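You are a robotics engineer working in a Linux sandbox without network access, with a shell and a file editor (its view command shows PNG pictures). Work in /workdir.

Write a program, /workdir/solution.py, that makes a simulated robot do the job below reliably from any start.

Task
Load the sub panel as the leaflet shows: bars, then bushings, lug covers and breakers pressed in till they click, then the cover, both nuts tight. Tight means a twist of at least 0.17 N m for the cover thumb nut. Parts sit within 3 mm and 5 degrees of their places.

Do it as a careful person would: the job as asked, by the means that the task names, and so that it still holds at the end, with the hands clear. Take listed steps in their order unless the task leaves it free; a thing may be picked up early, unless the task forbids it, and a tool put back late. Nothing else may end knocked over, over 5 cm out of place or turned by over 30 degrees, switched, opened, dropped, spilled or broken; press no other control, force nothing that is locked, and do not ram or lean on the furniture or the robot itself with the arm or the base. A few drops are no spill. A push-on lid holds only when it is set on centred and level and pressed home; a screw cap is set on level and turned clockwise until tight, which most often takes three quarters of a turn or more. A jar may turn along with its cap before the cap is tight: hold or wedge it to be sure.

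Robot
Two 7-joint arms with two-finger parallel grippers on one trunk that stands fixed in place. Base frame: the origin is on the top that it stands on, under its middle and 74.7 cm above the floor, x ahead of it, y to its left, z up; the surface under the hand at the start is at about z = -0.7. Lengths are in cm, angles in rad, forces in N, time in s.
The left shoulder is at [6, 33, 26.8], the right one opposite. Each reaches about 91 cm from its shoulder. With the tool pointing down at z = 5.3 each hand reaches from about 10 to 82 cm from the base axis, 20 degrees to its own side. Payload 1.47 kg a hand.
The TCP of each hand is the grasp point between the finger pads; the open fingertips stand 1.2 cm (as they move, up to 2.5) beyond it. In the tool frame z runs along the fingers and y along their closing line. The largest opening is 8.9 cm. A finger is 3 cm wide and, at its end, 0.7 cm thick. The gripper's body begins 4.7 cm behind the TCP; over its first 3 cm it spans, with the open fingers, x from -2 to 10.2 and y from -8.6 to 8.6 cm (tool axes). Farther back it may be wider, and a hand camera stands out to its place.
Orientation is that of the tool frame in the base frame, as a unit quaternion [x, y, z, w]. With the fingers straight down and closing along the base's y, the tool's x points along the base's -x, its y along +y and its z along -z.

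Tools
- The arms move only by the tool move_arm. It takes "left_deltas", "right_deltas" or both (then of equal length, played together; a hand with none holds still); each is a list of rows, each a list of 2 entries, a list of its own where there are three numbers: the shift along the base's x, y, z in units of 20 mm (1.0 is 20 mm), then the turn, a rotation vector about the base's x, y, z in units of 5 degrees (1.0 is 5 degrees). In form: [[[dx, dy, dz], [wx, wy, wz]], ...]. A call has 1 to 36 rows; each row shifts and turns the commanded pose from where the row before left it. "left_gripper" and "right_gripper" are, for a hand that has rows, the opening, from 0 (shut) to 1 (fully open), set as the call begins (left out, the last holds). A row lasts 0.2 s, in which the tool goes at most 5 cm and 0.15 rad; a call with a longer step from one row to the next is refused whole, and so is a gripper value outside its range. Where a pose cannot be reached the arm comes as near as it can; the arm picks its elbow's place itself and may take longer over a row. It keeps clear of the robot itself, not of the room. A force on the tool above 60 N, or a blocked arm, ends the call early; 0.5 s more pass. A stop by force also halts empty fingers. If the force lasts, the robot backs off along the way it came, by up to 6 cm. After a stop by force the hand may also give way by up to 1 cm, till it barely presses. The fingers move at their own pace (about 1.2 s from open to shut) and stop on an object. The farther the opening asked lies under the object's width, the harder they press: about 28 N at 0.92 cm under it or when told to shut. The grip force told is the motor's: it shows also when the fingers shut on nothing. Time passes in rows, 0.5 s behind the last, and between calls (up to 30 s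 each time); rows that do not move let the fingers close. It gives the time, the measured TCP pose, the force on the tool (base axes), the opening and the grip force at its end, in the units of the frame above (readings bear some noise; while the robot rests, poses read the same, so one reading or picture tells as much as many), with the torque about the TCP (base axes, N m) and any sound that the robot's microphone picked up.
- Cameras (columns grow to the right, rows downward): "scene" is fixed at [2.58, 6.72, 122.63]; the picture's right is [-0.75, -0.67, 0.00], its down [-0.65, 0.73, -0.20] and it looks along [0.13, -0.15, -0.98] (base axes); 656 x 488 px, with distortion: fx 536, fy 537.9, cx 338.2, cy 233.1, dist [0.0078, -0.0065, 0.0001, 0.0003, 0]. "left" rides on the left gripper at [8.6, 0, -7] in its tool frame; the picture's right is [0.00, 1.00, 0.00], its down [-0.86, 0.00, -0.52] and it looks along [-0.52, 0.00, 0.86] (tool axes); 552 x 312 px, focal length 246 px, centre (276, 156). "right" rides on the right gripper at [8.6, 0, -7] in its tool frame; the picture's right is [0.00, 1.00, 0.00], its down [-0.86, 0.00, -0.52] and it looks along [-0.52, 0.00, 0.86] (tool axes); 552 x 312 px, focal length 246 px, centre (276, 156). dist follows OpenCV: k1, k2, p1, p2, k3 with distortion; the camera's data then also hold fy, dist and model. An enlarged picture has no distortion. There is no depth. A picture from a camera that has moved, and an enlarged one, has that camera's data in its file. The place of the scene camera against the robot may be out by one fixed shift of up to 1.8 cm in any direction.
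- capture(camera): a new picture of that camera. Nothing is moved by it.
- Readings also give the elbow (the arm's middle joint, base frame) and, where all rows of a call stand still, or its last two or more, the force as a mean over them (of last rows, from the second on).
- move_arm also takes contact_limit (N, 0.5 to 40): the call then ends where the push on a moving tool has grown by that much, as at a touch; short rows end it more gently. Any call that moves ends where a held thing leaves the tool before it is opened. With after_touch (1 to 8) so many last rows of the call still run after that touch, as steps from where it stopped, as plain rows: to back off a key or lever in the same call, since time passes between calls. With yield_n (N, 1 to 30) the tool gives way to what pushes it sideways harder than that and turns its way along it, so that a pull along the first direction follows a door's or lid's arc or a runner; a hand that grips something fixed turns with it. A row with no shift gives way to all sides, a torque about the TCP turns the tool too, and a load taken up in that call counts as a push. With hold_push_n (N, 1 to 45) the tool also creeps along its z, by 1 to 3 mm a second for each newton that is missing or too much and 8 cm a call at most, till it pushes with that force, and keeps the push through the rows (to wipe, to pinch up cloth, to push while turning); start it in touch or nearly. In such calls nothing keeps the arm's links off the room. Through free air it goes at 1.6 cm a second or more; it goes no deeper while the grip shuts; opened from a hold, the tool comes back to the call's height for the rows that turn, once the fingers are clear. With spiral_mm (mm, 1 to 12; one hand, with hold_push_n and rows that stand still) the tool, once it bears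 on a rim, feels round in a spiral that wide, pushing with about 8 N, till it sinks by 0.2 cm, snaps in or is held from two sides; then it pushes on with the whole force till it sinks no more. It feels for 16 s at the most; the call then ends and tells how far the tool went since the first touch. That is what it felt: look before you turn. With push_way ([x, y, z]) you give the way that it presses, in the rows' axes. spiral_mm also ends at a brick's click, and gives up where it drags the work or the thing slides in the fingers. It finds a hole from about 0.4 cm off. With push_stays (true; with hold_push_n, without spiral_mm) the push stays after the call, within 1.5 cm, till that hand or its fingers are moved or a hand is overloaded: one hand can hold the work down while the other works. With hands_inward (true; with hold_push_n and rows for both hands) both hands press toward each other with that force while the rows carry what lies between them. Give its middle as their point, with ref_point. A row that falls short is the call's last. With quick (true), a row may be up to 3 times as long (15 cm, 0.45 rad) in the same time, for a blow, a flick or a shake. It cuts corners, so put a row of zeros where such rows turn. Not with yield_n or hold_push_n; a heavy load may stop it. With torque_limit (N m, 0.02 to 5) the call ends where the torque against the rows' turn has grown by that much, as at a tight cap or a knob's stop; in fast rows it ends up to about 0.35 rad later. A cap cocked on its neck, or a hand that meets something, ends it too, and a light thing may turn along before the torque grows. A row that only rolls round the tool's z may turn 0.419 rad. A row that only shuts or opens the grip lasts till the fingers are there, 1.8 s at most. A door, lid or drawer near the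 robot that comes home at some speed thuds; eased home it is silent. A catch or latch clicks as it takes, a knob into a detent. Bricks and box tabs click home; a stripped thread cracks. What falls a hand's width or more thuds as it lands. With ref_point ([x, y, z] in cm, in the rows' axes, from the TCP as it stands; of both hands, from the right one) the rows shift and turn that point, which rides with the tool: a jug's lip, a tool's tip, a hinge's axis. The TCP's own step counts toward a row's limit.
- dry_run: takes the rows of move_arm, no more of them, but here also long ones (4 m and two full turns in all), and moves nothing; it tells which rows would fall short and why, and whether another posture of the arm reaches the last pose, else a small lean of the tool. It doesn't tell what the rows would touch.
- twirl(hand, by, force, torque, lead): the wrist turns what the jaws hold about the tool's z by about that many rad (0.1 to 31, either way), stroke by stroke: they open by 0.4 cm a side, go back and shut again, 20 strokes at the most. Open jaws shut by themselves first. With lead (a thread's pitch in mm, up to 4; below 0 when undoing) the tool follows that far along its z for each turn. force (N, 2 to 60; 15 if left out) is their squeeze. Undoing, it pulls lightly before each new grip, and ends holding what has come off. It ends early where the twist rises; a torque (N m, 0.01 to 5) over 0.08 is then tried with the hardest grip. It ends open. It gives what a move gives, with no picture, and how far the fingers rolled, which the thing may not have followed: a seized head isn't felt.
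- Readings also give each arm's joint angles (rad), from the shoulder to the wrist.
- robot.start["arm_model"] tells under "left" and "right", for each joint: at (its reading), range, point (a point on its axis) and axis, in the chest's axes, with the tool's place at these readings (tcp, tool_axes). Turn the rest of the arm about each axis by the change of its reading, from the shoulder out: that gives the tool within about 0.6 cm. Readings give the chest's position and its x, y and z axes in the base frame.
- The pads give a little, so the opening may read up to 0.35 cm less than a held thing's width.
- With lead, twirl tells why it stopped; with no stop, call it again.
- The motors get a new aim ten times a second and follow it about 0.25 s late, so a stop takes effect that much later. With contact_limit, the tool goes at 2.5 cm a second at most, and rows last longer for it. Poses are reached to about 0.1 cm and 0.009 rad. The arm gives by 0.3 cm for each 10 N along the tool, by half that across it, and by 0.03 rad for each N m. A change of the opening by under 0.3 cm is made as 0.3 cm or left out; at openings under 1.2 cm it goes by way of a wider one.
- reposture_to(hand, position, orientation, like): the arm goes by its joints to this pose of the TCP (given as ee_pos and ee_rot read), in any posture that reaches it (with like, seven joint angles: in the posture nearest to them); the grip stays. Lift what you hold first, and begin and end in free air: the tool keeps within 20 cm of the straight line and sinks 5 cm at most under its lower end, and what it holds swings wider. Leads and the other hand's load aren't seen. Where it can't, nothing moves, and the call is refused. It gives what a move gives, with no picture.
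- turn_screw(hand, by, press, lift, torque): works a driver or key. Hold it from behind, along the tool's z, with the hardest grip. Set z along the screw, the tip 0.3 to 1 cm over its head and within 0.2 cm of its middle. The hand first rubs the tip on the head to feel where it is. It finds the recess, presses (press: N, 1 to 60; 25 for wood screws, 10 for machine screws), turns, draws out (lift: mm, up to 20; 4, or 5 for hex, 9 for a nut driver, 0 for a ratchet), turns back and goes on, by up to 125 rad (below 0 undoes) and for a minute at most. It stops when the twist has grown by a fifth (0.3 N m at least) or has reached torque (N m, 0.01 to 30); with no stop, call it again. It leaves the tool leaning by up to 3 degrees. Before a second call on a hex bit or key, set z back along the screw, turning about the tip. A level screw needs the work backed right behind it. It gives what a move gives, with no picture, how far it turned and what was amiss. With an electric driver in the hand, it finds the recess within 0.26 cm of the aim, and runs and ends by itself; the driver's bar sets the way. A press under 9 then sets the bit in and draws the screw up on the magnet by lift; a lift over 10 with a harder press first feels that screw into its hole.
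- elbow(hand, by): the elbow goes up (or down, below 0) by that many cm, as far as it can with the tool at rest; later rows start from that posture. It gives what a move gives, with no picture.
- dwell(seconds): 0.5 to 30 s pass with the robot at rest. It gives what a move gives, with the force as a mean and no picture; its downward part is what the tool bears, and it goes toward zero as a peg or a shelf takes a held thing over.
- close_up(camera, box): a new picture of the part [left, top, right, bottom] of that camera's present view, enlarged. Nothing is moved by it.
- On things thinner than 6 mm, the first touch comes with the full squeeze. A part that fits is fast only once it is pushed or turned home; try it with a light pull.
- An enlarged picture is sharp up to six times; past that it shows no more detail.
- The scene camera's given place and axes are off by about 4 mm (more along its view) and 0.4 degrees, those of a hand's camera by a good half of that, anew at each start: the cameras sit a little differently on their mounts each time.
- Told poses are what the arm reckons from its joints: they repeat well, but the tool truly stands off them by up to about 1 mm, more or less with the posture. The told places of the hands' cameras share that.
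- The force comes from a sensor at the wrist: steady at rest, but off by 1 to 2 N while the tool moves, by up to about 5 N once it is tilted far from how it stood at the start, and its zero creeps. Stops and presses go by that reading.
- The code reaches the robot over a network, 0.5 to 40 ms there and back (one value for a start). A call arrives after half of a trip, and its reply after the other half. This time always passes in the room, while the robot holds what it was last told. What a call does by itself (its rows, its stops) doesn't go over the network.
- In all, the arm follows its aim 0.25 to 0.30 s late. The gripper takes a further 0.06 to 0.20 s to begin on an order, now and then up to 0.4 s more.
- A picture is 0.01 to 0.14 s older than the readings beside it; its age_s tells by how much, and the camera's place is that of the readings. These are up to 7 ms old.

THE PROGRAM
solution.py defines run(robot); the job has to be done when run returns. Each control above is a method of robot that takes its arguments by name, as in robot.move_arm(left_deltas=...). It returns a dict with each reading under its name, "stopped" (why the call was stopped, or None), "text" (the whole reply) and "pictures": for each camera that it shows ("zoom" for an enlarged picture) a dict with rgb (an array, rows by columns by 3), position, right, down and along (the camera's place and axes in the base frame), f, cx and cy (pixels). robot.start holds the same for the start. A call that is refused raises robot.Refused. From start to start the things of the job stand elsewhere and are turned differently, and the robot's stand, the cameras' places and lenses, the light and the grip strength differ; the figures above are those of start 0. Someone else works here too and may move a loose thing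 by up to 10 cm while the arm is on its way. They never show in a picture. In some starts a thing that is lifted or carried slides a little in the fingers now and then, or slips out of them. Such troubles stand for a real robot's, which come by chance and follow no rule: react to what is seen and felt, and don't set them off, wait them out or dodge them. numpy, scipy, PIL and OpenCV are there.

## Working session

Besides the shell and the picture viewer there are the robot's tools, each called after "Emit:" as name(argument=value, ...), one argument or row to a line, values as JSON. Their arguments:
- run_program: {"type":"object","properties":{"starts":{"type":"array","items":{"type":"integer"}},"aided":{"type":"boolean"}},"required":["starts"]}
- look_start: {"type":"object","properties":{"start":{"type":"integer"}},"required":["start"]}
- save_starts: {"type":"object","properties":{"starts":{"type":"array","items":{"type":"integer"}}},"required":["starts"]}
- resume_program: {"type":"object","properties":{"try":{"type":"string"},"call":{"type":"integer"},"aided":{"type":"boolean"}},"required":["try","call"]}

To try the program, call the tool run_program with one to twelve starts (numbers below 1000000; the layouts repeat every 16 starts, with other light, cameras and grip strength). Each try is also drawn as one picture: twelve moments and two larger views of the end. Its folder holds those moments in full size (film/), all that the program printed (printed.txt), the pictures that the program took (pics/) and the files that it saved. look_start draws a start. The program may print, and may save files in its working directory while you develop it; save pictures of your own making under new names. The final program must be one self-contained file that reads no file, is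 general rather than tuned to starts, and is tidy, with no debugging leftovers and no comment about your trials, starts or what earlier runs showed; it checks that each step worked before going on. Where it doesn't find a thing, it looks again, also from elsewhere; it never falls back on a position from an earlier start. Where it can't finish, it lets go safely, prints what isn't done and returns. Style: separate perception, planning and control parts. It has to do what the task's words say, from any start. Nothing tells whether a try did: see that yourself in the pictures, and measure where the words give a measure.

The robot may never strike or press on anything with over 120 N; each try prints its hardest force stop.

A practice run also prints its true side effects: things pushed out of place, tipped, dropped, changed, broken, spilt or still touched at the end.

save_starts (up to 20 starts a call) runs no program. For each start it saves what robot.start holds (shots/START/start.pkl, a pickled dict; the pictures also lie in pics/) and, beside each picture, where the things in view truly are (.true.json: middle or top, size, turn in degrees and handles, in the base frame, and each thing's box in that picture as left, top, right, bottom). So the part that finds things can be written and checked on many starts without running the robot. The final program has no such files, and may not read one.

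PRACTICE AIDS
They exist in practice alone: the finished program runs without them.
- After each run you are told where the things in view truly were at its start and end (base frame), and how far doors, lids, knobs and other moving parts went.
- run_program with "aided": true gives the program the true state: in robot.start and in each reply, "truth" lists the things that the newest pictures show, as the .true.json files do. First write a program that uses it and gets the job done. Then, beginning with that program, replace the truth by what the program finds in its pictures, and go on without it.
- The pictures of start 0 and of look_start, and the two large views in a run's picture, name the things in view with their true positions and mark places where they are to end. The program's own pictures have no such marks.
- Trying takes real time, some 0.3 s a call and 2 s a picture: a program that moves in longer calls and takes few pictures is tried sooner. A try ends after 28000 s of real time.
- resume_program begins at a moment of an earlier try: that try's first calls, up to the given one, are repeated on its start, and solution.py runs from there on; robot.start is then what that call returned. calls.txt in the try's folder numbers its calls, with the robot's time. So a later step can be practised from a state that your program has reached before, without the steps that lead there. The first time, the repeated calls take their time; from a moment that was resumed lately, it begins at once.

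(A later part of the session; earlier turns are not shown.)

```bash
cd /workdir && cat dev/mk.sh && dev/mk.sh && wc -l solution.py src/* && ls -d tries/* 2>/dev/null | tail -3; ls
```

```text
#!/bin/bash
cd /workdir
if [ -n "$1" ]; then cat src/[a-z]*.py dev/harness.py "$@" > solution.py; else cat src/[a-z]*.py > solution.py; fi
python3 -m pyflakes solution.py 2>/dev/null || python3 -m py_compile solution.py
  2860 solution.py
   265 src/a_geometry.py
   264 src/b_models.py
   302 src/c1_vision.py
   264 src/c2_table.py
   153 src/c3_strays.py
   140 src/c9_scene.py
   256 src/d_motion.py
   479 src/e_grasp.py
   249 src/f_control.py
   268 src/g_skills.py
   220 src/h_job.py
  5720 total
__pycache__
data
dev
mont.py
pics
runs
shots
solution.py
src
start0
```

```bash
cd /workdir && cat src/h_job* src/g_skills*
```

```text
# =============================================================================
# The job
# =============================================================================

# Places over its own half of the table from which each hand overlooks it.
LOOKOUTS = ((16, 62), (48, 60), (52, 30), (20, 16))
SIDES = ((-1, 0), (0, 1), (1, 0), (0, -1))
WORK_AREA = box((-8, 72), 85, 500)
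TRIES = 14


@contextmanager
def second_chance():
    """Report a trouble and go on, unless there is no way on."""
    try:
        yield
    except Stuck:
        raise
    except Trouble as trouble:
        print(f"Trying again: {trouble}.")


class Job:
    """Surveys the table and fits the parts one by one, looking for any that goes astray."""

    def __init__(self, robot):
        self.rig = Rig(robot)
        self.hands = list(self.rig.hands.values())
        self.scene = Scene()
        self.planner = Planner(self.hands, self.scene)
        self.skills = Skills(self.rig, self.planner, self.scene)

    def overlook(self, height=47):
        """Views of the whole table."""
        views = []
        for hand in self.hands[::-1]:
            side = hand.chain.side
            views += self.skills.look_around(
                hand, [((x, y * side, height), (0.7 * x + 9.6, 0.9 * y * side, 0))
                       for x, y in (*LOOKOUTS, (34 - 14 * side, 0))])
            hand.lens.learn_colours(views)
        return views

    def locate_panel(self):
        """Find the panel and true the cameras on it; give all the views taken."""
        scene = self.scene
        for height in (47, 42, 51):
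            try:
                views = self.overlook(height)
                panel = find_panel(TableMap(views, scene.table, box((-8, 60), 60, 500), 0.5))
                eyes = moved(panel, np.array([(-18, 0, 0), (0, 10, 0), (18, 0, 0), (0, -10, 0)]))
                stations = [self.skills.look_around(hand, [(eye + (height - 9) * UP, panel[:3, 3] + 4 * UP)])
                            for hand in self.hands for eye in eyes]
                scene.panel = calibrate(panel, [station for station in stations if station])
                scene.table = scene.panel[2, 3]
                return sum(stations, views)
            except Trouble as trouble:
                print(f"Looking again: {trouble}.")
        raise Stuck("the panel was not found")

    def survey(self):
        """Find all that is on the table; till then, keep high above it."""
        scene = self.scene
        scene.strays = box((-10, 90), 120, (-5, 11)) + box((49, 90), 120, (0, 28))
        views = self.locate_panel()
        chart = TableMap(views, scene.table, box((-12, 90), 110, 500), 0.5)
        scene.top = chart.table_top()
        scene.fixtures, scene.strays = find_leaflet(chart, scene.footprints()), Shape()
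        scene.review(views, WORK_AREA)
        for patch in scene.strays.poses[:8]:
            if scene.missing():
                self.search(patch[:3, 3])

    def views_of(self, subject, height, aside):
        """Enlarged views of a box from all four sides, as far as the hands get there."""
        frame, views = subject.poses[0], []
        for x, y in SIDES:
            eyes = [frame[:3, 3] + height * UP + frame[:3, :2] @ (x, y) * far for far in (aside, aside / 3)]
            hands = sorted(self.hands, key=lambda hand: -length(hand.posture - PARKED))
            tries = (self.skills.look_around(hand, [(eye, frame[:3, 3])], subject)
                     for eye in eyes for hand in hands)
            views += next(filter(None, tries), [])
        return views

    def search(self, place):
        """Look from several sides at what lies on the table round a place."""
        target, views = np.append(place[:2], self.scene.table), []
        stations = [(target + (12 * x, 12 * y, 32), target + (4 * y, 4 * x, 0)) for x, y in SIDES]
        for hand in sorted(self.hands, key=lambda h: abs(length((target - h.chain.shoulder)[:2]) - 35)):
            if len(views) < 12:
                views += self.skills.look_around(hand, stations)
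        if views:
            self.scene.review(views, cylinder(*place[:2], 46, (-500, 500)))

    def table_clues(self, kind, known, place, reach):
        """Spots where a part of the kind has newly shown, then those of unknown things, nearest first."""
        for part in set(self.scene.loose(kind)) - known:
            self.scene.parts.remove(part)
            yield part.middle
        spots = [frame[:3, 3] + UP for frame, half, _ in self.scene.strays.solids()
                 if length(half[:2]) < kind.radius + 4 and length(frame[:2, 3] - place[:2]) < reach]
        yield from sorted(spots, key=lambda spot: length(spot - place))[:5]

    def clues(self, kind, place):
        """Spots at which a part may be that was last seen at a place, from ever farther afield."""
        scene, known = self.scene, set(self.scene.parts)
        self.search(place)
        yield from self.table_clues(kind, known, place, 20)
        regions = [box(12, 12, (0, RIM + 2)).at(shift(*place[:2], scene.table))]
        if kind is not COVER:
            regions = sorted(scene.trays(), key=lambda tray: tray.distance(place, 100)) + regions
        for region in regions:
            if region.distance(place, 100) < 25:
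                views = self.views_of(region.grown(kind.radius / 2), 22 + kind.radius, 7)
                part, support = scene.spot(kind, region, views)
                if support > 0.3:
                    yield part.middle
        scene.review(self.overlook(RANDOM.uniform(42, 51)), WORK_AREA)
        yield from self.table_clues(kind, known, place, np.inf)

    def recover(self, kind, place):
        """Look for a missing part, and closely at how it lies."""
        for spot in self.clues(kind, place):
            subject = box(kind.radius + 1, kind.radius + 1, 1).at(shift(*spot))
            aside = 7 if self.scene.is_over_panel(spot) else 13
            views = self.views_of(subject, max(20, 2 * kind.radius), aside)
            part, support = self.scene.spot(kind, box(2.5, 2.5, 2.5).at(shift(*spot)), views)
            if support > 0.5:
                return self.scene.parts.append(part)

    def find(self, kind):
        """The loose parts of a kind. If none is known, look all over."""
        for height in (42, 51):
            if not self.scene.loose(kind):
                self.scene.review(self.overlook(height), WORK_AREA)
            if not self.scene.loose(kind):
                self.recover(kind, self.scene.panel[:3, 3])
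        if not self.scene.loose(kind):
            raise Stuck(f"the {kind.name} was not found")
        return self.scene.loose(kind)

    def next_move(self, seat):
        """Plan a move toward the seat. If there seems to be none, look again, and at last trust to touch."""
        scene = self.scene
        for trusting in (False, True):
            parts = self.find(seat.kind)
            with suppress(Stuck):
                return self.planner.move(parts, seat)
            self.planner.spurned.clear()
            for part in parts:
                scene.parts.remove(part)
                self.recover(part.kind, part.middle)
                if trusting:
                    scene.strays = scene.strays[length(scene.strays.poses[:, :3, 3] - part.middle) > 15]
        return self.planner.move(self.find(seat.kind), seat)

    def attempt(self, move, seat):
        """Make a move; if the part was dragged or got lost, look where it has got to."""
        try:
            self.skills.perform(move, seat)
            if move.grip.width:
                return
            place = move.part.middle
        except Lost as trouble:
            print(f"Looking again: {trouble}.")
            self.planner.slippery.append(move.grip)
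            hand = max(self.hands, key=lambda hand: length(hand.posture - PARKED))
            place = (hand.pose @ inverse(move.grip.tool))[:3, 3]
        self.scene.parts.remove(move.part)
        self.recover(move.part.kind, place)

    def free_nuts(self):
        """Bring the nuts into the open that the cover would hem in."""
        seat = next(seat for seat in SEATS if seat.kind is NUT)
        with suppress(Stuck):
            for _ in range(TRIES):
                parts = [part for part in self.scene.loose(NUT) if self.planner.hemmed_in(part)]
                if not parts:
                    return
                with second_chance():
                    self.attempt(self.planner.move(parts, seat, stops=1), seat)

    def install(self, seat):
        """Bring a part to its seat, by way of other places on the table where it has to."""
        if seat.kind is COVER:
            self.free_nuts()
        self.planner.slippery.clear()
        for _ in range(TRIES):
            with second_chance():
                move = self.next_move(seat)
                self.attempt(move, seat)
                if move.part.seated:
                    return
        raise Stuck(f"the {seat.kind.name} could not be seated")

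    def stand_back(self):
        """Leave both hands empty and clear of the work."""
        for hand in self.hands:
            try:
                if hand.holding:
                    hand.feel(raised(hand.pose, self.scene.table - hand.height), 4.0, 0.3)
                    hand.set_opening(hand.opening + 0.6)
                    hand.glide(backed_off(hand.pose, RISE))
                self.skills.park(hand)
            except Trouble as trouble:
                print(f"The {hand.name} arm stays where it is: {trouble}.")


def run(robot):
    """Do the steps of the leaflet in their order; whatever happens, end with the hands clear."""
    job, to_do = Job(robot), list(SEATS)
    try:
        job.survey()
        while to_do:
            job.install(to_do[0])
            to_do.pop(0)
        print("The panel is loaded and both nuts are tight.")
    except Exception as trouble:
        print(f"Stopped: {trouble}. Not fitted: {', '.join(s.kind.name for s in to_do)}.")
    job.stand_back()
# =============================================================================
# Control: skills
# =============================================================================

class Skills:
    """Carries out what the planner chose, and checks it by sight and touch.

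    Throughout, held is the pose of the gripped part in the tool's frame.
    """

    def __init__(self, rig, planner, scene):
        self.rig, self.planner, self.scene = rig, planner, scene

    def travel(self, hand, posture, part=None, held=None):
        """Bring an arm to a posture by a clear way, above anything that may lie about unseen."""
        load = Shape() if held is None else part.kind.shape.at(held)
        space = self.planner.space(hand, part, self.rig.other(hand).posture, headroom=4.5)
        for stop in space.route(hand.posture, posture, cargo_points(hand.opening, load)):
            hand.swing(stop)

    def park(self, hand):
        if np.abs(hand.posture - PARKED).max() > 0.1:
            self.travel(hand, PARKED)

    def go(self, hand, posture):
        """Bring an empty hand to a posture, with the other arm out of its way."""
        self.park(self.rig.other(hand))
        self.travel(hand, posture)

    def look_from(self, hand, posture, subject=None):
        """One enlarged view of a subject, or else views of all that shows from a posture."""
        self.go(hand, posture)
        if hand.opening < OPEN - 0.1:
            hand.set_opening(OPEN)
        return hand.tiles() if subject is None else [hand.focus(subject, 0.5)]

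    def look_around(self, hand, stations, subject=None):
        """Views from each (eye, target) station that the hand's camera can be brought to."""
        views = []
        for eye, target in stations:
            posture = self.planner.viewpoint(hand, eye, target)
            if posture is not None:
                with suppress(NoWay):
                    views += self.look_from(hand, posture, subject)
        return views

    def glance(self, hand, part, margin):
        """A list with an enlarged view of the part; an empty one if known things hide it."""
        hidden = self.scene.around(part).hides((hand.pose @ CAMERA)[:3, 3], part.shape.skin(0.5))
        return [hand.focus(part.shape, margin)] if hidden.mean() < 0.6 else []

    def approach(self, move, short=0.0):
        """Bring the fingers down to the part, or to a height short of it, by sight where it shows."""
        hand, part, kind = move.hand, move.part, move.part.kind
        part.pose, blockers = move.take.pose, self.scene.around(part)
        views = self.glance(hand, part, 2.0)
        for view in views:
            self.scene.correct(part, *recognise(kind, part.pose, view, blockers))
        if part.kind is not kind or length(gap(move.take.pose, part.pose) * (1, 1, 1, 5, 5, 5)) > 1.2:
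            raise Trouble(f"the {kind.name} lies otherwise than was thought")
        for start, end in ((RISE, RISE / 2), (RISE / 2, short)):
            tool = part.pose @ move.grip.tool
            hand.glide(backed_off(tool, start))
            hand.feel(backed_off(tool, end), pace=0.4)
            if length(gap(hand.pose, backed_off(tool, end)) * (1, 1, 1, 5, 5, 5)) > 0.45:
                self.planner.spurned.append(tool)
                raise Lost(f"the fingers did not get to the {kind.name}")
            views += self.glance(hand, part, 1.0)
            part.pose = pinpoint(kind, part.pose, views, blockers)
        hand.align(backed_off(part.pose @ move.grip.tool, short))

    def hover(self, move):
        """Bring the empty hand over the part, ready to come down on it."""
        move.hand.set_opening(move.take.opening if move.grip.width else 0)
        try:
            self.go(move.hand, move.take.posture)
        except NoWay:
            self.planner.spurned.append(move.take.pose @ move.grip.tool)
            raise

    def pick(self, move):
        """Grip and lift the part; give how it is held."""
        hand, grip, part = move.hand, move.grip, move.part
        self.hover(move)
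        try:
            self.approach(move)
            if grip.settle:
                hand.feel(raised(hand.pose, -grip.settle), 4.0)
            taken = hand.grasp(grip.width)
            views = self.glance(hand, part, 1.0)
            held = inverse(hand.pose) @ pinpoint(part.kind, part.pose, views, self.scene.around(part))
            if not (taken and self.lift(move)):
                self.planner.spurned.append(part.pose @ grip.tool)
                raise Lost(f"the {part.kind.name} could not be lifted")
        except Trouble:
            self.let_go(hand, move.take)
            raise
        self.withdraw(hand, move.take)
        return twist(gap(SAME, held @ grip.tool) * (1, 0, 1, 0, 1, 0)) @ inverse(grip.tool)

    def lift(self, move):
        """Draw the gripped part out from under the panel if need be; tell whether it then came up."""
        hand, way = move.hand, self.planner.way_out(move.part, move.grip)
        if way.any():
            hand.feel(shift(*way) @ hand.pose, 12.0, 0.3)
            move.take.pose = shift(*way) @ move.take.pose
        return hand.feel(backed_off(hand.pose, 2.0), 16.0, 0.3) > -1.0

    def withdraw(self, hand, reach):
        """Back the hand off to the height from which it came down."""
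        height = hand.chain.tool(reach.posture[None])[0, 2, 3] - hand.height
        if height > 0.5:
            hand.glide(backed_off(hand.pose, height))

    def let_go(self, hand, reach):
        hand.set_opening(max(reach.opening, hand.opening + 0.4 * hand.holding))
        self.withdraw(hand, reach)

    def set_down(self, move, held, reach):
        """Lower the part till it stands on the table, and let go of it."""
        hand, part, tool = move.hand, move.part, reach.pose @ inverse(held)
        self.travel(hand, reach.posture, part, held)
        hand.glide(backed_off(tool, RISE))
        short = hand.feel(backed_off(tool, 1.5), 5.0, 0.4) + 1.5
        if short < 1.8:
            short = hand.feel(backed_off(tool, -0.5), 4.0) - 0.5
        if short > 1.2 and reach is not move.take:
            self.scene.strays += box(2, 2, (0, 2.5)).at(shift(*tool[:2, 3], self.scene.table))
            raise Trouble(f"the {part.kind.name} met something above the table")
        part.pose = reach.pose if reach is move.take else self.scene.settled(part.kind, reach.pose)
        self.let_go(hand, reach)

    def hand_over(self, move, held):
        """Pass the part to the other hand in the air; whichever hand ends up empty is parked."""
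        giver, taker, part, grip = move.hand, move.then.hand, move.part, move.then.grip
        self.travel(giver, move.leave.posture, part, held)
        part.pose = giver.pose @ held
        taker.set_opening(move.then.take.opening)
        self.travel(taker, move.then.take.posture)
        taker.feel(part.pose @ grip.tool @ shift(z=-2.0), 6.0, 0.4)
        taker.feel(part.pose @ grip.tool, 3.0)
        taken = taker.grasp(grip.width)
        empty = giver if taken else taker
        empty.set_opening((move.take if taken else move.then.take).opening)
        empty.glide(empty.pose @ shift(z=-RISE), 1.0)
        self.park(empty)
        if not taken:
            raise Trouble(f"the other hand did not get hold of the {part.kind.name}")

    def measure(self, hand, part, held, goal):
        """How the part is held and where its seat is, seen from one posture."""
        scene, shape, pose = self.scene, part.kind.shape, hand.pose @ held
        view = hand.focus(shape.at(pose), 1.0)
        pose, support = find_in_hand(part.kind, pose, view, scene.things(part).near(pose[:3, 3], 20))
        if not hand.holding:
            raise Lost(f"the {part.kind.name} is no longer in the fingers")
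        if support < 0.3:
            raise Trouble(f"the {part.kind.name} does not show in the fingers as it should")
        view = hand.focus(shape.at(goal), 5.0)
        panel, support = fit(scene.loaded_panel(), scene.panel, [view], (0.2, 0.2, 0.2, 0, 0, 0),
                             shape.at(pose).grown(0.15), 0.3, 0.25)
        if support > 0.3:
            goal = panel @ inverse(scene.panel) @ goal
        return inverse(hand.pose) @ pose, goal

    def present(self, move, held, seat):
        """Bring the part just over its seat, and measure there."""
        hand, part, seen = move.hand, move.part, held
        place = raised(move.leave.pose, -seat.proud)
        beside = shift(*self.scene.panel[:3, 0] * seat.aside) @ place
        self.travel(hand, move.leave.posture, part, held)
        hand.glide(raised(beside, RISE) @ inverse(held))
        for height in (2.3, 1.0) if part.kind is COVER else (1.0,):
            if hand.feel(raised(beside, seat.lead + height) @ inverse(seen), 6.0, 0.4) > 0.5:
                raise Trouble(f"the {part.kind.name} met something above its seat")
            seen, goal = self.measure(hand, part, seen, place)
        slip = np.abs(gap(held @ move.grip.tool, seen @ move.grip.tool))
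        if slip[0] > 0.5 or slip[4] > 0.12:
            raise Trouble(f"the {part.kind.name} has moved in the fingers")
        return seen, goal

    def insert(self, move, held, seat):
        """Set the held part into its seat, press or screw it home, and let go of it."""
        hand, part, clicks = move.hand, move.part, self.rig.clicks
        seen, goal = self.present(move, held, seat)
        tool = goal @ inverse(seen)
        idle = hand.find_way_in(raised(tool, seat.thread), seat.lead - seat.thread)
        home = (not seat.clicks or self.rig.clicks > clicks
                or hand.press((goal @ move.grip.tool)[2, 3] - 0.3, idle, 15 if seat.proud else 49))
        hand.relax(idle)
        if not home and not seat.proud:
            raise Trouble(f"the {part.kind.name} does not click in")
        part.pose = goal
        if seat.thread:
            home = hand.screw_down(goal @ move.grip.tool, seat.thread, move.grip.width,
                                   move.leave.stroke)
        self.let_go(hand, move.leave)
        if not home and seat.proud:
            hand, home = self.press_home(part)
        self.inspect(hand, part)
        if not home:
            raise Trouble(f"the {part.kind.name} is not home")
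        part.seated = True

    def press_home(self, part):
        """Press on a part in its seat; give the hand that did, and whether the part clicked."""
        clicks, moves = self.rig.clicks, self.planner.touches(part, PRESSING)
        if not moves:
            raise Trouble(f"no hand can press on the {part.kind.name}")
        hand, tool = moves[0].hand, part.pose @ moves[0].grip.tool
        self.hover(moves[0])
        try:
            hand.glide(backed_off(tool, RISE - 1))
            hand.feel(backed_off(tool, 1.0), pace=0.4)
            idle = hand.force
            if hand.feel(backed_off(tool, -0.4), 4.0) > 1.2:
                raise Lost(f"the fingertips met something above the {part.kind.name}")
            home = self.rig.clicks > clicks or hand.press(hand.height - 0.8, idle)
            hand.relax(idle)
        finally:
            self.withdraw(hand, moves[0].take)
        return hand, home

    def drag(self, move):
        """Set the shut fingertips flat on the part, and draw it along the table."""
        hand, part = move.hand, move.part
        step = gap(move.take.pose @ move.grip.tool, move.leave.pose @ move.grip.tool)
        self.hover(move)
        try:
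            self.approach(move, 0.7)
            idle = hand.force
            if hand.feel(raised(hand.pose, -1.4), 3.0, 0.06) < 0.15:
                raise Lost(f"the fingertips did not touch the {part.kind.name}")
            for _ in range(4):
                hand.bear(4.0, idle)
                hand.play([step / 20] * 5, contact_limit=12.0)
            part.pose = move.leave.pose
        finally:
            self.withdraw(hand, move.take)

    def inspect(self, hand, part):
        """Make sure by sight that the part has stayed in its seat."""
        view = hand.focus(part.shape, 1.5)
        if not shows_at(part.kind, part.pose, view, self.scene.around(part)):
            raise Lost(f"the {part.kind.name} does not show in its seat")

    def perform(self, move, seat):
        """Make one move; if it fails with the part still in the fingers, put the part back."""
        if not move.grip.width:
            return self.drag(move)
        held = self.pick(move)
        try:
            if move.then:
                self.hand_over(move, held)
                move, held = replace(move.then, take=move.then.leave), inverse(move.then.grip.tool)
            if move.seats:
                self.insert(move, held, seat)
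            else:
                self.set_down(move, held, move.leave)
        except Trouble:
            if move.hand.holding:
                self.planner.spurned.append(move.leave.pose @ move.grip.tool)
            self.withdraw(move.hand, move.leave)
            if move.hand.holding:
                self.set_down(move, held, move.take)
            raise
```

```bash
cd /workdir && cat src/e_grasp* src/c9*
```

```text
# =============================================================================
# Planning: grips, and moves of parts
# =============================================================================

RISE = 9.0      # a hand comes straight down on a part, and lifts it, by this much
STEEPEST = np.cos(np.radians(61))


@dataclass(frozen=True)
class Berth:
    """How much room is left round a grip, and how marginal a grip may be."""

    play: float     # how much wider than the part the fingers open
    margin: float   # how far they keep from all else
    fall: float     # how far above the table they may have to let go
    grips: int = 9  # how many grips from one direction are worth a try

    @property
    def headroom(self):
        """How far the fingers keep above the table."""
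        return min(0.25, self.margin)


WIDE, USUAL, SNUG = Berth(1.0, 0.8, 0), Berth(1.0, 0.3, 0), Berth(0.4, 0.1, 0.7, 40)


@dataclass(frozen=True, eq=False)
class Grip:
    """How a hand holds a part; without width, it only bears on it with shut fingers."""

    tool: np.ndarray    # in the part's frame
    width: float
    cost: float
    settle: float = 0.0  # how much farther the fingertips feel for the ground before they shut

    def opening(self, berth):
        return round(min(OPEN, self.width + berth.play), 1)

    def lowest(self, poses):
        """The height of the gripper's lowest point, with the part at each of the poses."""
        return moved(poses @ self.tool, gripper_corners(self.width))[..., 2].min(-1)


@dataclass
class Reach:
    """A way for a hand to come down on a part that is, or is to be, at a pose."""

    cost: float
    pose: np.ndarray
    posture: np.ndarray     # with the tool raised
    opening: float
    stroke: int = 0         # degrees through which the hand has room to turn a nut there


@dataclass
class Move:
    """One hand takes a part and brings it to its seat, or to a better place on the table."""

    part: Part
    hand: object
    grip: Grip
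    take: Reach
    leave: Reach
    seats: bool
    onward: float = 0.0     # the cost of the moves that have to follow
    then: object = None     # the move of the other hand, if that takes the part over in the air

    @property
    def cost(self):
        way = length((self.take.posture - self.leave.posture) * SWEEP)
        return self.grip.cost + self.take.cost + self.leave.cost + way + self.onward


def by_cost(options):
    return sorted(options, key=lambda option: option.cost)


@lru_cache(maxsize=None)
def gripper_corners(width):
    points = np.concatenate([gripper_points(width, 3.0), gripper_points(min(OPEN, width + 1), 3.0)])
    return points[ConvexHull(points).vertices]


def edge_grip(lean, roll, cost, settle=0.0):
    """A grip on the cover from the inner side of a knob to the edge beside it.

    The pads press at unequal heights, which makes up for the weight of the far side.
    """
    knob, edge = np.array([0, KNOB_Y - 1.08, 2.5]), np.array([0, 9.0, 0])
    _, across, up = turn("x", -lean)[:3, :3].T
    width = (edge - knob) @ across
    tips = knob + across * width / 2 - up * (2.15 - 0.7 * settle) / up[2]
    tool = shift(*tips) @ turn("x", 180 - lean) @ turn("z", roll) @ shift(z=-fingertip(width))
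    return Grip(tool, round(width, 2), cost, settle)


@lru_cache(maxsize=None)
def seating_grips(kind):
    """The grips with which a part can be set into the panel."""
    width = 2 * kind.faces[0].halves[0, 1]
    grips = [Grip(shift(x, y, z) @ turn("y", 180 + lean) @ turn("z", roll) @ shift(z=-fingertip(width)),
                  width, abs(x) + 1.5 * abs(y) + abs(lean) / 10)
             for x, y, z in kind.holds for lean in kind.leans
             for roll in ((0, 180) if kind.folds in (1, 2) else (0,))]
    if kind is COVER:
        grips += [edge_grip(lean, roll, cost, settle) for roll in (0, 180)
                  for lean, cost, settle in ((11, 0, 0), (7, 3, 0), (4, 10, 0.6))]
    return grips


def fingertip_grip(lean, x, y):
    """The shut fingertips set down on the origin, or a little beside it."""
    tool = shift(x, y) @ turn("x", 180 + lean) @ shift(0, -0.6 * np.sign(lean), -fingertip(0))
    return Grip(tool, 0, abs(lean) / 8 + abs(x) + abs(y))


PRESSING = [fingertip_grip(lean, 0, 0) for lean in (0, -8, 8, -15, 15)]
DRAGGING = [fingertip_grip(lean, x, y) for lean in (0, -28, 28)
            for x in (0, -0.5, 0.5, -1, 1) for y in (0, -0.4, 0.4)]
FINGERTIPS = box(1.55, 0.9, 0.1).at(shift(z=fingertip(0)))


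def face_grips(kind, face, facing, step):
    """Grips on a face from one direction that give the pads enough to hold."""
    frame, half, is_round = next(face.solids())
    width, spans = 2 * half[1], (0.4 if is_round else half[0], half[2])
    x, z = (a.ravel() for a in np.meshgrid(*[stations(h + 0.1, 0.15) for h in spans]))
    patch = moved(inverse(facing), np.stack([x, 0 * x, z], 1))
    for aside in spread(6.299, step):
        under = patch[np.abs(patch[:, 0] - aside) < 1.5]
        for depth in (0.7, 0.85, 1.0, 1.2, 1.45, 1.8, 2.3, 3.0) if len(under) else ():
            tip = under[:, 2].min() + depth
            held = under[under[:, 2] < tip]
            area = 4 * np.prod(spans) * len(held) / len(patch)
            lever = length((moved(frame @ facing, held).mean(0) - kind.middle[:3, 3]) @ frame[:3, [0, 2]])
            if area > 0.35 + 0.15 * lever and depth < np.ptp(under[:, 2]) + 0.8:
                cost = (3 + 0.8 * lever) / min(area, 5) + 0.1 * abs(aside - held[:, 0].mean())
                yield Grip(frame @ facing @ shift(aside, 0, tip - fingertip(width)), width, cost)


@lru_cache(maxsize=None)
def carrying_grips(kind):
    """For each way of turning the tool against the part, its grips, the firmest first."""
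    if kind is COVER:
        return [[grip] for grip in seating_grips(kind)]
    fineness = 1 + (kind.folds not in (1, 2))
    ways = [by_cost(face_grips(kind, face, turn("y", pitch), 0.7 / fineness))
            for face in kind.faces for pitch in np.arange(0, 360, 15 / fineness)]
    return [[replace(grip, tool=grip.tool @ turn("z", roll)) for grip in grips]
            for grips in ways if grips for roll in (0, 180)]


@lru_cache(maxsize=None)
def passing_grips(kind):
    """Pairs of grips that share a part which is too thin to be turned over on the table.

    The first comes from below the part or from its side, the second from above.
    """
    def grip(tips, width):
        return Grip(tips @ shift(z=-fingertip(width)), width, 0)

    frame, (long, wide, high), is_round = next(kind.faces[0].solids())
    if is_round:
        gives = [frame @ shift(z=-0.08), frame @ shift(z=-1.58) @ ON_SIDE @ shift(z=0.7)]
        gets = [frame @ shift(z=0.08) @ turn(axis, 180) for axis in "xy"]
        return [(grip(gives[a], 2 * wide), grip(gets[b], 2 * wide)) for a, b in ((0, 0), (0, 1), (1, 0))]
    if long < 4:
        return []
    get = grip(frame @ shift(x=-2.0, z=-0.1) @ turn("y", 180), 2 * wide)
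    return [(grip(frame @ shift(x=x) @ turn("x", angle) @ shift(z=depth - 0.3), 2 * half), get)
            for x in (2.3, 4.5)
            for angle, half, depth in ((0, wide, high), (90, high, wide), (-90, high, wide))]


def points_down(tools, slant=0.6):
    """Whether each tool points down enough, with its closing line level enough."""
    return (tools[..., 2, 2] < -STEEPEST) & (np.abs(tools[..., 2, 1]) < slant)


def spares_part(kind, grip, pose):
    """Whether the fingers come down clear of the part, and shut on nothing but the face to hold."""
    tool, shape = pose @ grip.tool, kind.shape.at(pose)
    descent = np.array([backed_off(tool, height) for height in np.arange(0, 6, 0.5)])
    return (shape.distance(moved(tool, fingers_shape(grip.width + 0.4).skin(0.4)), 1).min() > 0.15
            and shape.distance(moved(descent, fingers_shape(grip.width + 1.0).skin(0.6)), 1).min() > 0.3)


def backed_off(tools, height):
    """The tool poses raised by a height, in such a way that a part stays between the pads.

    Beside a column, whose foot bulges, the tool goes along its own axis.
    """
    tools, ways = tools.copy(), UP - tools[..., :3, 1] * tools[..., 2:3, 1]
    ways = np.where(COLUMNS.distance(tools[..., None, :3, 3]) < 8, -tools[..., :3, 2], ways)
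    tools[..., :3, 3] += height * ways / ways[..., 2:]
    return tools


def cargo_points(opening, load=Shape()):
    """Points all over a hand and what it holds, in the tool's frame."""
    points = gripper_points(round(opening, 1))[::3]
    return np.concatenate([points, load.skin(1.5)]) if len(load.poses) else points


def with_strokes(reaches):
    """Those of the reaches, 10 degrees apart, about which the hand can turn to and fro."""
    for stroke, reach in itertools.product((90, 60, 30), reaches):
        steps = (stroke + 10) // 20
        beside = sum(abs(heading(inverse(reach.pose) @ r.pose)) < 10 * steps + 5 for r in reaches)
        if beside > 2 * steps and abs(reach.posture[6]) < 2.7 - np.radians(stroke) / 2:
            yield replace(reach, stroke=stroke, cost=reach.cost + (90 - stroke) / 5)


class Planner:
    """Chooses hands, grips and postures; the idle arm is taken to be parked."""

    def __init__(self, hands, scene):
        self.hands, self.scene = hands, scene
        self.spurned = []   # poses of the tool at which something went wrong
        self.slippery = []  # grips with which the present part was lost

    def space(self, hand, but=None, other_posture=PARKED, headroom=0.0):
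        other = next(h for h in self.hands if h is not hand).chain
        return Space(hand.chain, self.scene.room(but, headroom),
                     other.balls(other_posture[None])[0], other.radii)

    def viewpoint(self, hand, eye, target):
        """A posture from which the hand's camera looks at the target, or None."""
        space = self.space(hand)
        for _, _, track in space.tracks(looking(eye, target)[:, None], hand.posture):
            if abs(track[0, 0]) < 2.4 and space.clearance(track, cargo_points(OPEN))[0] > 2.5:
                return track[0]
        return None

    def elbow_room(self, part, tools, opening, margin):
        """How far the gripper stays from all but the part, at each of the tool poses."""
        place = tools[:, :3, 3].mean(0)
        near = (self.scene.obstacles(part) + KEEP_OUT).near(place, 22)
        if not self.scene.is_over_panel(place):
            near += box(15.25, 8.75, (FLOOR, RIM)).at(self.scene.panel)
        room = near.distance(moved(tools, cargo_points(opening)), 1.5).min(1)
        for height, spacing in ((0, 0.35 if margin < 0.3 else 0.7), (2.5, 0.8), (5, 0.8)):
            clear = room > margin
            if clear.any():
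                points = moved(backed_off(tools[clear], height), gripper_points(opening, spacing))
                room[clear] = np.minimum(room[clear], near.distance(points, 1.5).min(1))
        return room

    def reaches(self, hand, part, grip, poses, berth):
        """The hand's best way to each of the part's poses that it can reach with the grip."""
        tools, opening = poses @ grip.tool, grip.opening(berth)
        usable = np.flatnonzero(points_down(tools) & (length(tools[:, :3, 3] - hand.chain.shoulder) < 88))
        if len(usable):
            ground = self.scene.ground(part.kind, poses[0])
            usable = usable[grip.lowest(poses[usable]) > ground + berth.headroom]
        if len(usable):
            room = self.elbow_room(part, tools[usable], opening, berth.margin)
            usable, room = usable[room > berth.margin], room[room > berth.margin]
        if not len(usable):
            return []
        paths = np.stack([backed_off(tools[usable], h) for h in (RISE, RISE / 2, 0)], 1)
        cameras, best = (paths[:, 0] @ CAMERA)[:, :3, 3], {}
        hidden = CASE.at(self.scene.panel).hides((poses[0] @ part.kind.middle)[:3, 3], cameras)
        for cost, k, track in self.space(hand, part).tracks(paths):
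            failures = sum(length(gap(tool, paths[k, -1]) * (1, 1, 1, 4, 4, 4)) < 1.5
                           for tool in self.spurned)
            if k not in best and failures < 2:
                cost += 2 / (room[k] + 0.15) + 5 * (abs(paths[k, -1, 2, 1]) + failures) + 4 * hidden[k]
                cost += 2 * sum(other.width == grip.width for other in self.slippery)
                best[k] = Reach(cost, poses[usable[k]], track[0], opening)
        return by_cost(best.values())

    def way_out(self, part, grip):
        """The shortest clear shift along the table after which the panel does not overhang the part."""
        overhang = box(15.75, 9.25, (-1, RIM)).at(self.scene.panel)
        near = self.scene.things(part).near(part.middle, 25)
        body = part.shape.skin(0.5)
        if overhang.distance(body).min() > 0 or part.middle[2] > self.scene.table + FLOOR:
            return np.zeros(3)
        load = np.concatenate([body, moved(part.pose @ grip.tool, gripper_points(grip.width))])
        room = min(0.2, near.distance(load).min() - 0.05)
        ways = np.array([turn("z", a)[:3, 0] for a in range(0, 360, 10)]) @ self.scene.panel[:3, :3].T
        for far in np.arange(0.4, 8, 0.4):
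            ways = ways[near.distance(load + far * ways[:, None], 1).min(1, initial=1) > room]
            out = overhang.distance(body + far * ways[:, None]).min(1, initial=1)
            if (out > 0).any():
                return far * ways[np.argmax(out)]
        return np.zeros(3)

    def placings(self, part, seat):
        """For each hand and grip, the best way into the seat that leaves it in the camera's sight."""
        goals = self.scene.panel @ raised(seat.pose, seat.proud) @ part.kind.spins
        case, found = CASE.at(self.scene.panel), []
        for hand, grip in itertools.product(self.hands, seating_grips(part.kind)):
            in_sight = [not case.hides((goal @ grip.tool @ CAMERA)[:3, 3], goal[None, :3, 3] + 0.5 * UP)[0]
                        for goal in goals]
            leaves = self.reaches(hand, part, grip, goals[in_sight], USUAL if seat.thread else SNUG)
            if seat.thread:
                leaves = by_cost(with_strokes(leaves))
            found += [(hand, grip, leave) for leave in leaves[:1]]
        return found

    def free_spots(self, part, hands):
        """Open places on the table that the hands all reach, the handiest first."""
        scene = self.scene
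        x, y = np.meshgrid(np.arange(12, 66, 2.0), np.arange(-70, 71, 2.0))
        spots = np.stack([x.ravel(), y.ravel(), np.full(x.size, scene.table)], 1)
        near = scene.obstacles(part) + COLUMNS + BULK.at(scene.panel)
        size = length(part.kind.corners[:, :2]).max()
        room, headroom = (near.distance(spots + (0, 0, z), 25) for z in (1, 10))
        stretch = np.max([np.abs(length((spots - h.chain.shoulder)[:, :2]) - 42) for h in hands], 0)
        cost = (0.6 * np.maximum(0, size + 7 - room) + 0.3 * np.maximum(0, 12 - headroom)
                + 0.3 * np.maximum(0, stretch - 12) + 0.02 * length(spots - part.middle)
                + 0.03 * length(spots - scene.panel[:3, 3]))
< truncated lines 315-345 >
...grip, take, leave, False)
                          for leave in self.reaches(hand, part, grip, raised(goals, fall), WIDE)]
            while moves:
                best = by_cost(moves)[0]
                yield best
                moves = [m for m in moves if length(gap(best.leave.pose, m.leave.pose)[3:]) > 1.2]

    def presentings(self, hand, part, grip, poses):
        """By the number of the pose: cost and postures of a way along the tool to the part in the air."""
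        space, cargo, found = self.space(hand, part), cargo_points(grip.opening(USUAL)), {}
        paths = np.stack([poses @ grip.tool @ shift(z=-back) for back in (RISE, RISE / 2, 0)], 1)
        for cost, k, track in space.tracks(paths):
            if k not in found and space.clearance(track, cargo).min() > 2.5:
                found[k] = cost, track
        return found

    def meetings(self, part, giver, give, taker, get):
        """Pairs of reaches with which both hands hold the part in the air, low over open table first."""
        ways = np.array([turn("z", yaw) @ turn("x", tilt) @ turn("z", roll) for yaw in range(0, 360, 30)
                         for tilt in (45, 90) for roll in range(0, 360, 90)])
        for hand, grip in ((giver, give), (taker, get)):
            along = (ways @ grip.tool)[:, :3, 2]
            ways = ways[(along[:, 2] < 0.1) & (along[:, 1] * hand.chain.side < -0.3)]
        spots = [raised(spot, 16) for spot in self.free_spots(part, self.hands)]
        for spot in spots + [shift(x, 0, self.scene.table + 26) for x in (40, 30)]:
            poses = spot @ ways
            offers = self.presentings(giver, part, give, poses)
            accepts = self.presentings(taker, part, get, poses) if offers else {}
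            for k in sorted(offers.keys() & accepts.keys(), key=lambda k: offers[k][0] + accepts[k][0]):
                offer = Reach(offers[k][0], poses[k], offers[k][1][-1], give.opening(USUAL))
                accept = Reach(accepts[k][0], poses[k], accepts[k][1][0], get.opening(USUAL))
                if self.space(taker, part, offer.posture).link_clearance(accept.posture[None])[0] > 2.5:
                    yield offer, accept

    def passes(self, part, pose, berth):
        """For each hand, a move in which it passes the part to the other, which sets it down upright."""
        upright = np.array([turn("z", a) @ part.kind.lying(SAME) for a in range(0, 360, 30)])
        for giver, taker in (self.hands, self.hands[::-1]):
            moves = (Move(part, giver, give, take, offer, False, accept.cost + leave.cost,
                          Move(part, taker, get, accept, leave, False))
                     for give, get in passing_grips(part.kind)
                     for take in self.reaches(giver, part, give, pose @ part.kind.spins, berth)[:1]
                     for hands in (self.hands, [taker]) for spot in self.free_spots(part, hands)
                     for leave in self.reaches(taker, part, get, spot @ upright, WIDE)[:1]
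                     for offer, accept in self.meetings(part, giver, give, taker, get))
            yield from itertools.islice(moves, 1)

    def with_onward_costs(self, moves, placings, stops):
        """Those of the moves from which the seat can be reached with so many more stops."""
        for move in moves:
            pose = self.scene.settled(move.part.kind, move.leave.pose)
            for onward in by_cost(self.first_moves(move.part, pose, placings, stops))[:1]:
                yield replace(move, onward=onward.cost)

    def first_moves(self, part, pose, placings, stops, berth=USUAL):
        """The first moves on ways from a pose to the seat, with so many stops on the table."""
        kind, seaters = part.kind, {hand for hand, _, _ in placings}
        if not stops:
            return [Move(part, hand, grip, take, leave, True) for hand, grip, leave in placings
                    if pose[2, 2] > 0.8
                    for take in self.reaches(hand, part, grip, pose @ kind.spins, berth)[:1]]
        for attitude in sorted(kind.attitudes, key=lambda a: (-round(a[2, 2]), -a[2, :3] @ pose[2, :3])):
            if attitude[2, 2] < max(pose[2, 2], 2 - stops) - 0.6:
                break
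            moves = []
            for hand in self.hands:
                options = self.stagings(hand, part, pose, kind.lying(attitude),
                                        () if hand in seaters or stops > 1 else seaters, berth)
                options = itertools.islice(options, 24 if stops == 1 else 8)
                useful = options if stops > 2 else self.with_onward_costs(options, placings, stops - 1)
                moves += itertools.islice(useful, 3)
            if moves:
                return moves
        return list(self.passes(part, pose, berth)) if stops == 1 else []

    def touches(self, part, grips):
        """Moves that set a hand's shut fingertips on top of the part, the best first."""
        poses = np.array([part.top @ turn("z", heading(self.scene.panel) + a) for a in range(0, 360, 10)])
        moves = []
        for hand, grip in itertools.product(self.hands, grips):
            for reach in self.reaches(hand, part, grip, poses, SNUG):
                tool = inverse(part.pose) @ reach.pose @ grip.tool
                take = replace(reach, pose=part.pose)
                moves.append(Move(part, hand, replace(grip, tool=tool), take, take, False))
        return sorted(moves, key=lambda m: m.cost + length(m.take.posture - m.hand.posture))

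    def drags(self, part):
        """Moves that draw the part by its top out of a tight place, toward the open; the hand may turn.

        The fingertips have to bear on it behind its middle, or it would tip.
        """
        def openness(step):
            return near.distance(part.middle + step[:3] + np.outer((0, 2), UP)).mean()

        near = (self.scene.obstacles(part) + COLUMNS).near(part.middle, 25)
        body, shares, found = part.kind.shape.skin(0.5), np.linspace(0, 1, 11)[:, None], []
        room = min(0.2, near.distance(moved(part.pose, body)).min() - 0.05)
        steps = [(*far * turn("z", a)[:3, 0], 0, 0, yaw) for a in range(0, 360, 10)
                 for far in (1.2, 2, 3, 5) for yaw in (0, -0.25, 0.25, -0.5, 0.5)]
        steps = np.array(sorted(steps, key=openness, reverse=True))
        useful = np.array([openness(step) for step in steps]) > openness(np.zeros(3)) + 0.2
        heels = part.top[:3, 3] - 0.5 * steps[:, :3] / length(steps[:, :3])[:, None]
        for move in self.touches(part, DRAGGING)[:40]:
            tool = part.pose @ move.grip.tool
            ends = np.flatnonzero(useful & (FINGERTIPS.at(tool).distance(heels) < 0))
            paths = ((k, nudged(part.top, shares * steps[k]) @ inverse(part.top) @ part.pose) for k in ends)
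            found += itertools.islice(
                ((k, replace(move, leave=replace(move.take, pose=path[-1]))) for k, path in paths
                 if near.distance(moved(path, body), 1).min() > room
                 and self.elbow_room(part, path @ move.grip.tool, 0, SNUG.margin).min() > SNUG.margin
                 and len(self.reaches(move.hand, part, move.grip, path, SNUG)) == len(path)), 1)
        return [move for _, move in sorted(found, key=lambda option: option[0])]

    def move(self, parts, seat, stops=0):
        """The next move toward the seat, for whichever of the parts gets there most easily.

        The part is to make at least so many stops on the table.
        """
        placings = self.placings(parts[0], seat)
        if not placings:
            raise Stuck(f"no hand reaches the seat of the {seat.kind.name}")
        for berth, count in (*itertools.product((USUAL, SNUG), range(stops, 3)), (USUAL, 3), (SNUG, 3)):
            moves = [m for p in parts for m in self.first_moves(p, p.pose, placings, count, berth)]
            if moves:
                return by_cost(moves)[0]
        for move in itertools.chain.from_iterable(map(self.drags, parts)):
            return move
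        raise Stuck(f"no hand can get hold of the {seat.kind.name}")

    def hemmed_in(self, part):
        """Whether the part will be hard to get hold of once the cover is on."""
        cover = COVER.shape.at(raised(self.scene.panel, RIM))
        later = Planner(self.hands, replace(self.scene, fixtures=self.scene.fixtures + cover))
        return cover.distance(part.middle, 20) < 16 and not any(
            later.takings(hand, part, part.pose, part.kind.lying(SAME), USUAL) for hand in self.hands)
# =============================================================================
# Perception: what is known of the work
# =============================================================================

@dataclass(eq=False)
class Part:
    """One of the things to be fitted, loose or in its seat."""

    kind: Kind
    pose: np.ndarray
    seated: bool = False
    looks: dict = field(default_factory=dict)   # how like each kind it was, when last seen from close by

    def lead(self, rival):
        """How much more like its own kind than like another it is known to look."""
        return 0.1 + self.looks.get(self.kind, 0.1) - self.looks.get(rival, 0)

    @property
    def shape(self):
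        return self.kind.shape.at(self.pose)

    @property
    def middle(self):
        return (self.pose @ self.kind.middle)[:3, 3]

    @property
    def top(self):
        """A level frame over its middle, as high as its highest point."""
        return shift(*self.middle[:2], moved(self.pose, self.kind.corners)[:, 2].max())


@dataclass
class Scene:
    """The table with all that is known to be on it."""

    table: float = -0.6
    top: Shape = None
    panel: np.ndarray = None
    fixtures: Shape = field(default_factory=Shape)
    strays: Shape = field(default_factory=Shape)    # things seen, but not known for what they are
    parts: list = field(default_factory=list)

    def things(self, but=None):
        """All that stands on the table and is known for what it is, except one part."""
        shapes = [MAST, PLATES, self.fixtures] + [p.shape for p in self.parts if p is not but]
        if self.panel is not None:
            shapes.append((CASE + INSIDE + BATTENS).at(self.panel))
        return union(shapes)

    def around(self, part):
        """What may hide a part from a camera close to it."""
        return self.things(part).near(part.middle, 20)

    def footprints(self):
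        """What is known to hide the table."""
        return self.things() + COLUMNS + BULK.at(self.panel)

    def obstacles(self, but=None):
        return self.things(but) + self.strays

    def room(self, but=None, headroom=0.0):
        """The obstacles together with the table top and the wall behind it."""
        return (self.obstacles(but) + box(200, 200, (-50, self.table + headroom))
                + box((75, 200), 200, (0, 200)))

    def is_over_panel(self, point):
        return BULK.cut(FLOOR).at(self.panel).distance(point) < 0

    def ground(self, kind, pose):
        """The table's height by a part; one that lies on it shows that best."""
        lowest = moved(pose, kind.corners)[:, 2].min()
        return lowest if lowest < self.table + 0.3 else self.table

    def settled(self, kind, pose):
        """The pose of a part that has come straight down on the table from a pose."""
        return raised(pose, self.table - moved(pose, kind.corners)[:, 2].min())

    def loaded_panel(self):
        """The panel with its seated parts, in its own frame."""
        return PANEL + union(p.shape for p in self.parts if p.seated).at(inverse(self.panel))

    def missing(self):
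        """The kinds of the parts that have not been found."""
        kinds = [seat.kind for seat in SEATS]
        for part in self.parts:
            kinds.remove(part.kind)
        return kinds

    def loose(self, kind):
        return [p for p in self.parts if p.kind is kind and not p.seated]

    def correct(self, part, pose, looks):
        """Note where a part lies. If it was mistaken for another, so was that one for it."""
        part.pose, part.looks, kind = pose, looks, max(looks, key=looks.get)
        if kind in self.missing() and part.lead(kind) < 0:
            part.kind = kind
        for other in sorted(self.loose(kind), key=lambda other: other.lead(part.kind)):
            if part.lead(kind) + other.lead(part.kind) < 0:
                other.kind, part.kind = part.kind, kind

    def is_there(self, part, views):
        """Whether the views still show a part where it was, or do not show that place."""
        views = showing(views, part.middle, 7, 250 if part.kind is COVER else 10)
        blockers = self.things(part).near(part.middle, 12)
        return not views or min(judge(part.kind, part.pose, views, blockers, 1)[1:]) > 0.3

    def trays(self):
        """Regions off the table into which a part may fall: thirds of the panel and of the loose cover."""
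        frames = [(self.panel, (FLOOR, RIM + 3))] + [(cover.pose, (-1, 4)) for cover in self.loose(COVER)]
        return [box((x - 5, x + 5), 9, heights).at(frame) for frame, heights in frames for x in (-10, 0, 10)]

    def spot(self, kind, region, views):
        """The likeliest part of a kind in a region, however it may lie, and how well it shows."""
        frame, half, _ = next(region.solids())
        room = self.things() + box(200, 200, (-50, self.table))
        pose, support = examine(kind, region, views, room.near(frame[:3, 3], length(half) + kind.radius + 12))
        normal = pose[:3, np.argmax(np.abs(pose[2, :3]))]
        slope = np.cross(normal * np.sign(normal[2]), UP)
        level = nudged(pose @ kind.middle, np.append(np.zeros(3), slope)) @ inverse(kind.middle)
        is_level = length(moved(level - pose, kind.corners)).max() < 0.2
        sunk = self.table - moved(pose, kind.corners)[:, 2].min()
        return Part(kind, level if is_level else pose), min(support, 1 - sunk)

    def review(self, views, area):
        """Bring what is known of an area of the table up to date."""
        self.parts[:] = [p for p in self.parts if p.seated or area.distance(p.middle) > -3
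                         or self.is_there(p, views)]
        if COVER in self.missing():
            cover = find_cover(TableMap(views, self.table, area.grown(20), 0.5), self.footprints())
            self.parts += [] if cover is None else [Part(COVER, cover)]
        chart = TableMap(views, self.table, area, 0.25)
        wanted = [kind for kind in self.missing() if kind is not COVER]
        self.parts += [Part(*found) for found in find_parts(chart, wanted, self.footprints())]
        self.strays = (chart.unexplained(self.footprints(), self.top)
                       + self.strays[area.distance(self.strays.poses[:, :3, 3]) > -3])
        for cover in self.loose(COVER):
            if area.distance(cover.middle) <= -3:   # whatever it lies on
                self.strays += box(14, 7.5, (-3, -0.1)).at(cover.pose)
```

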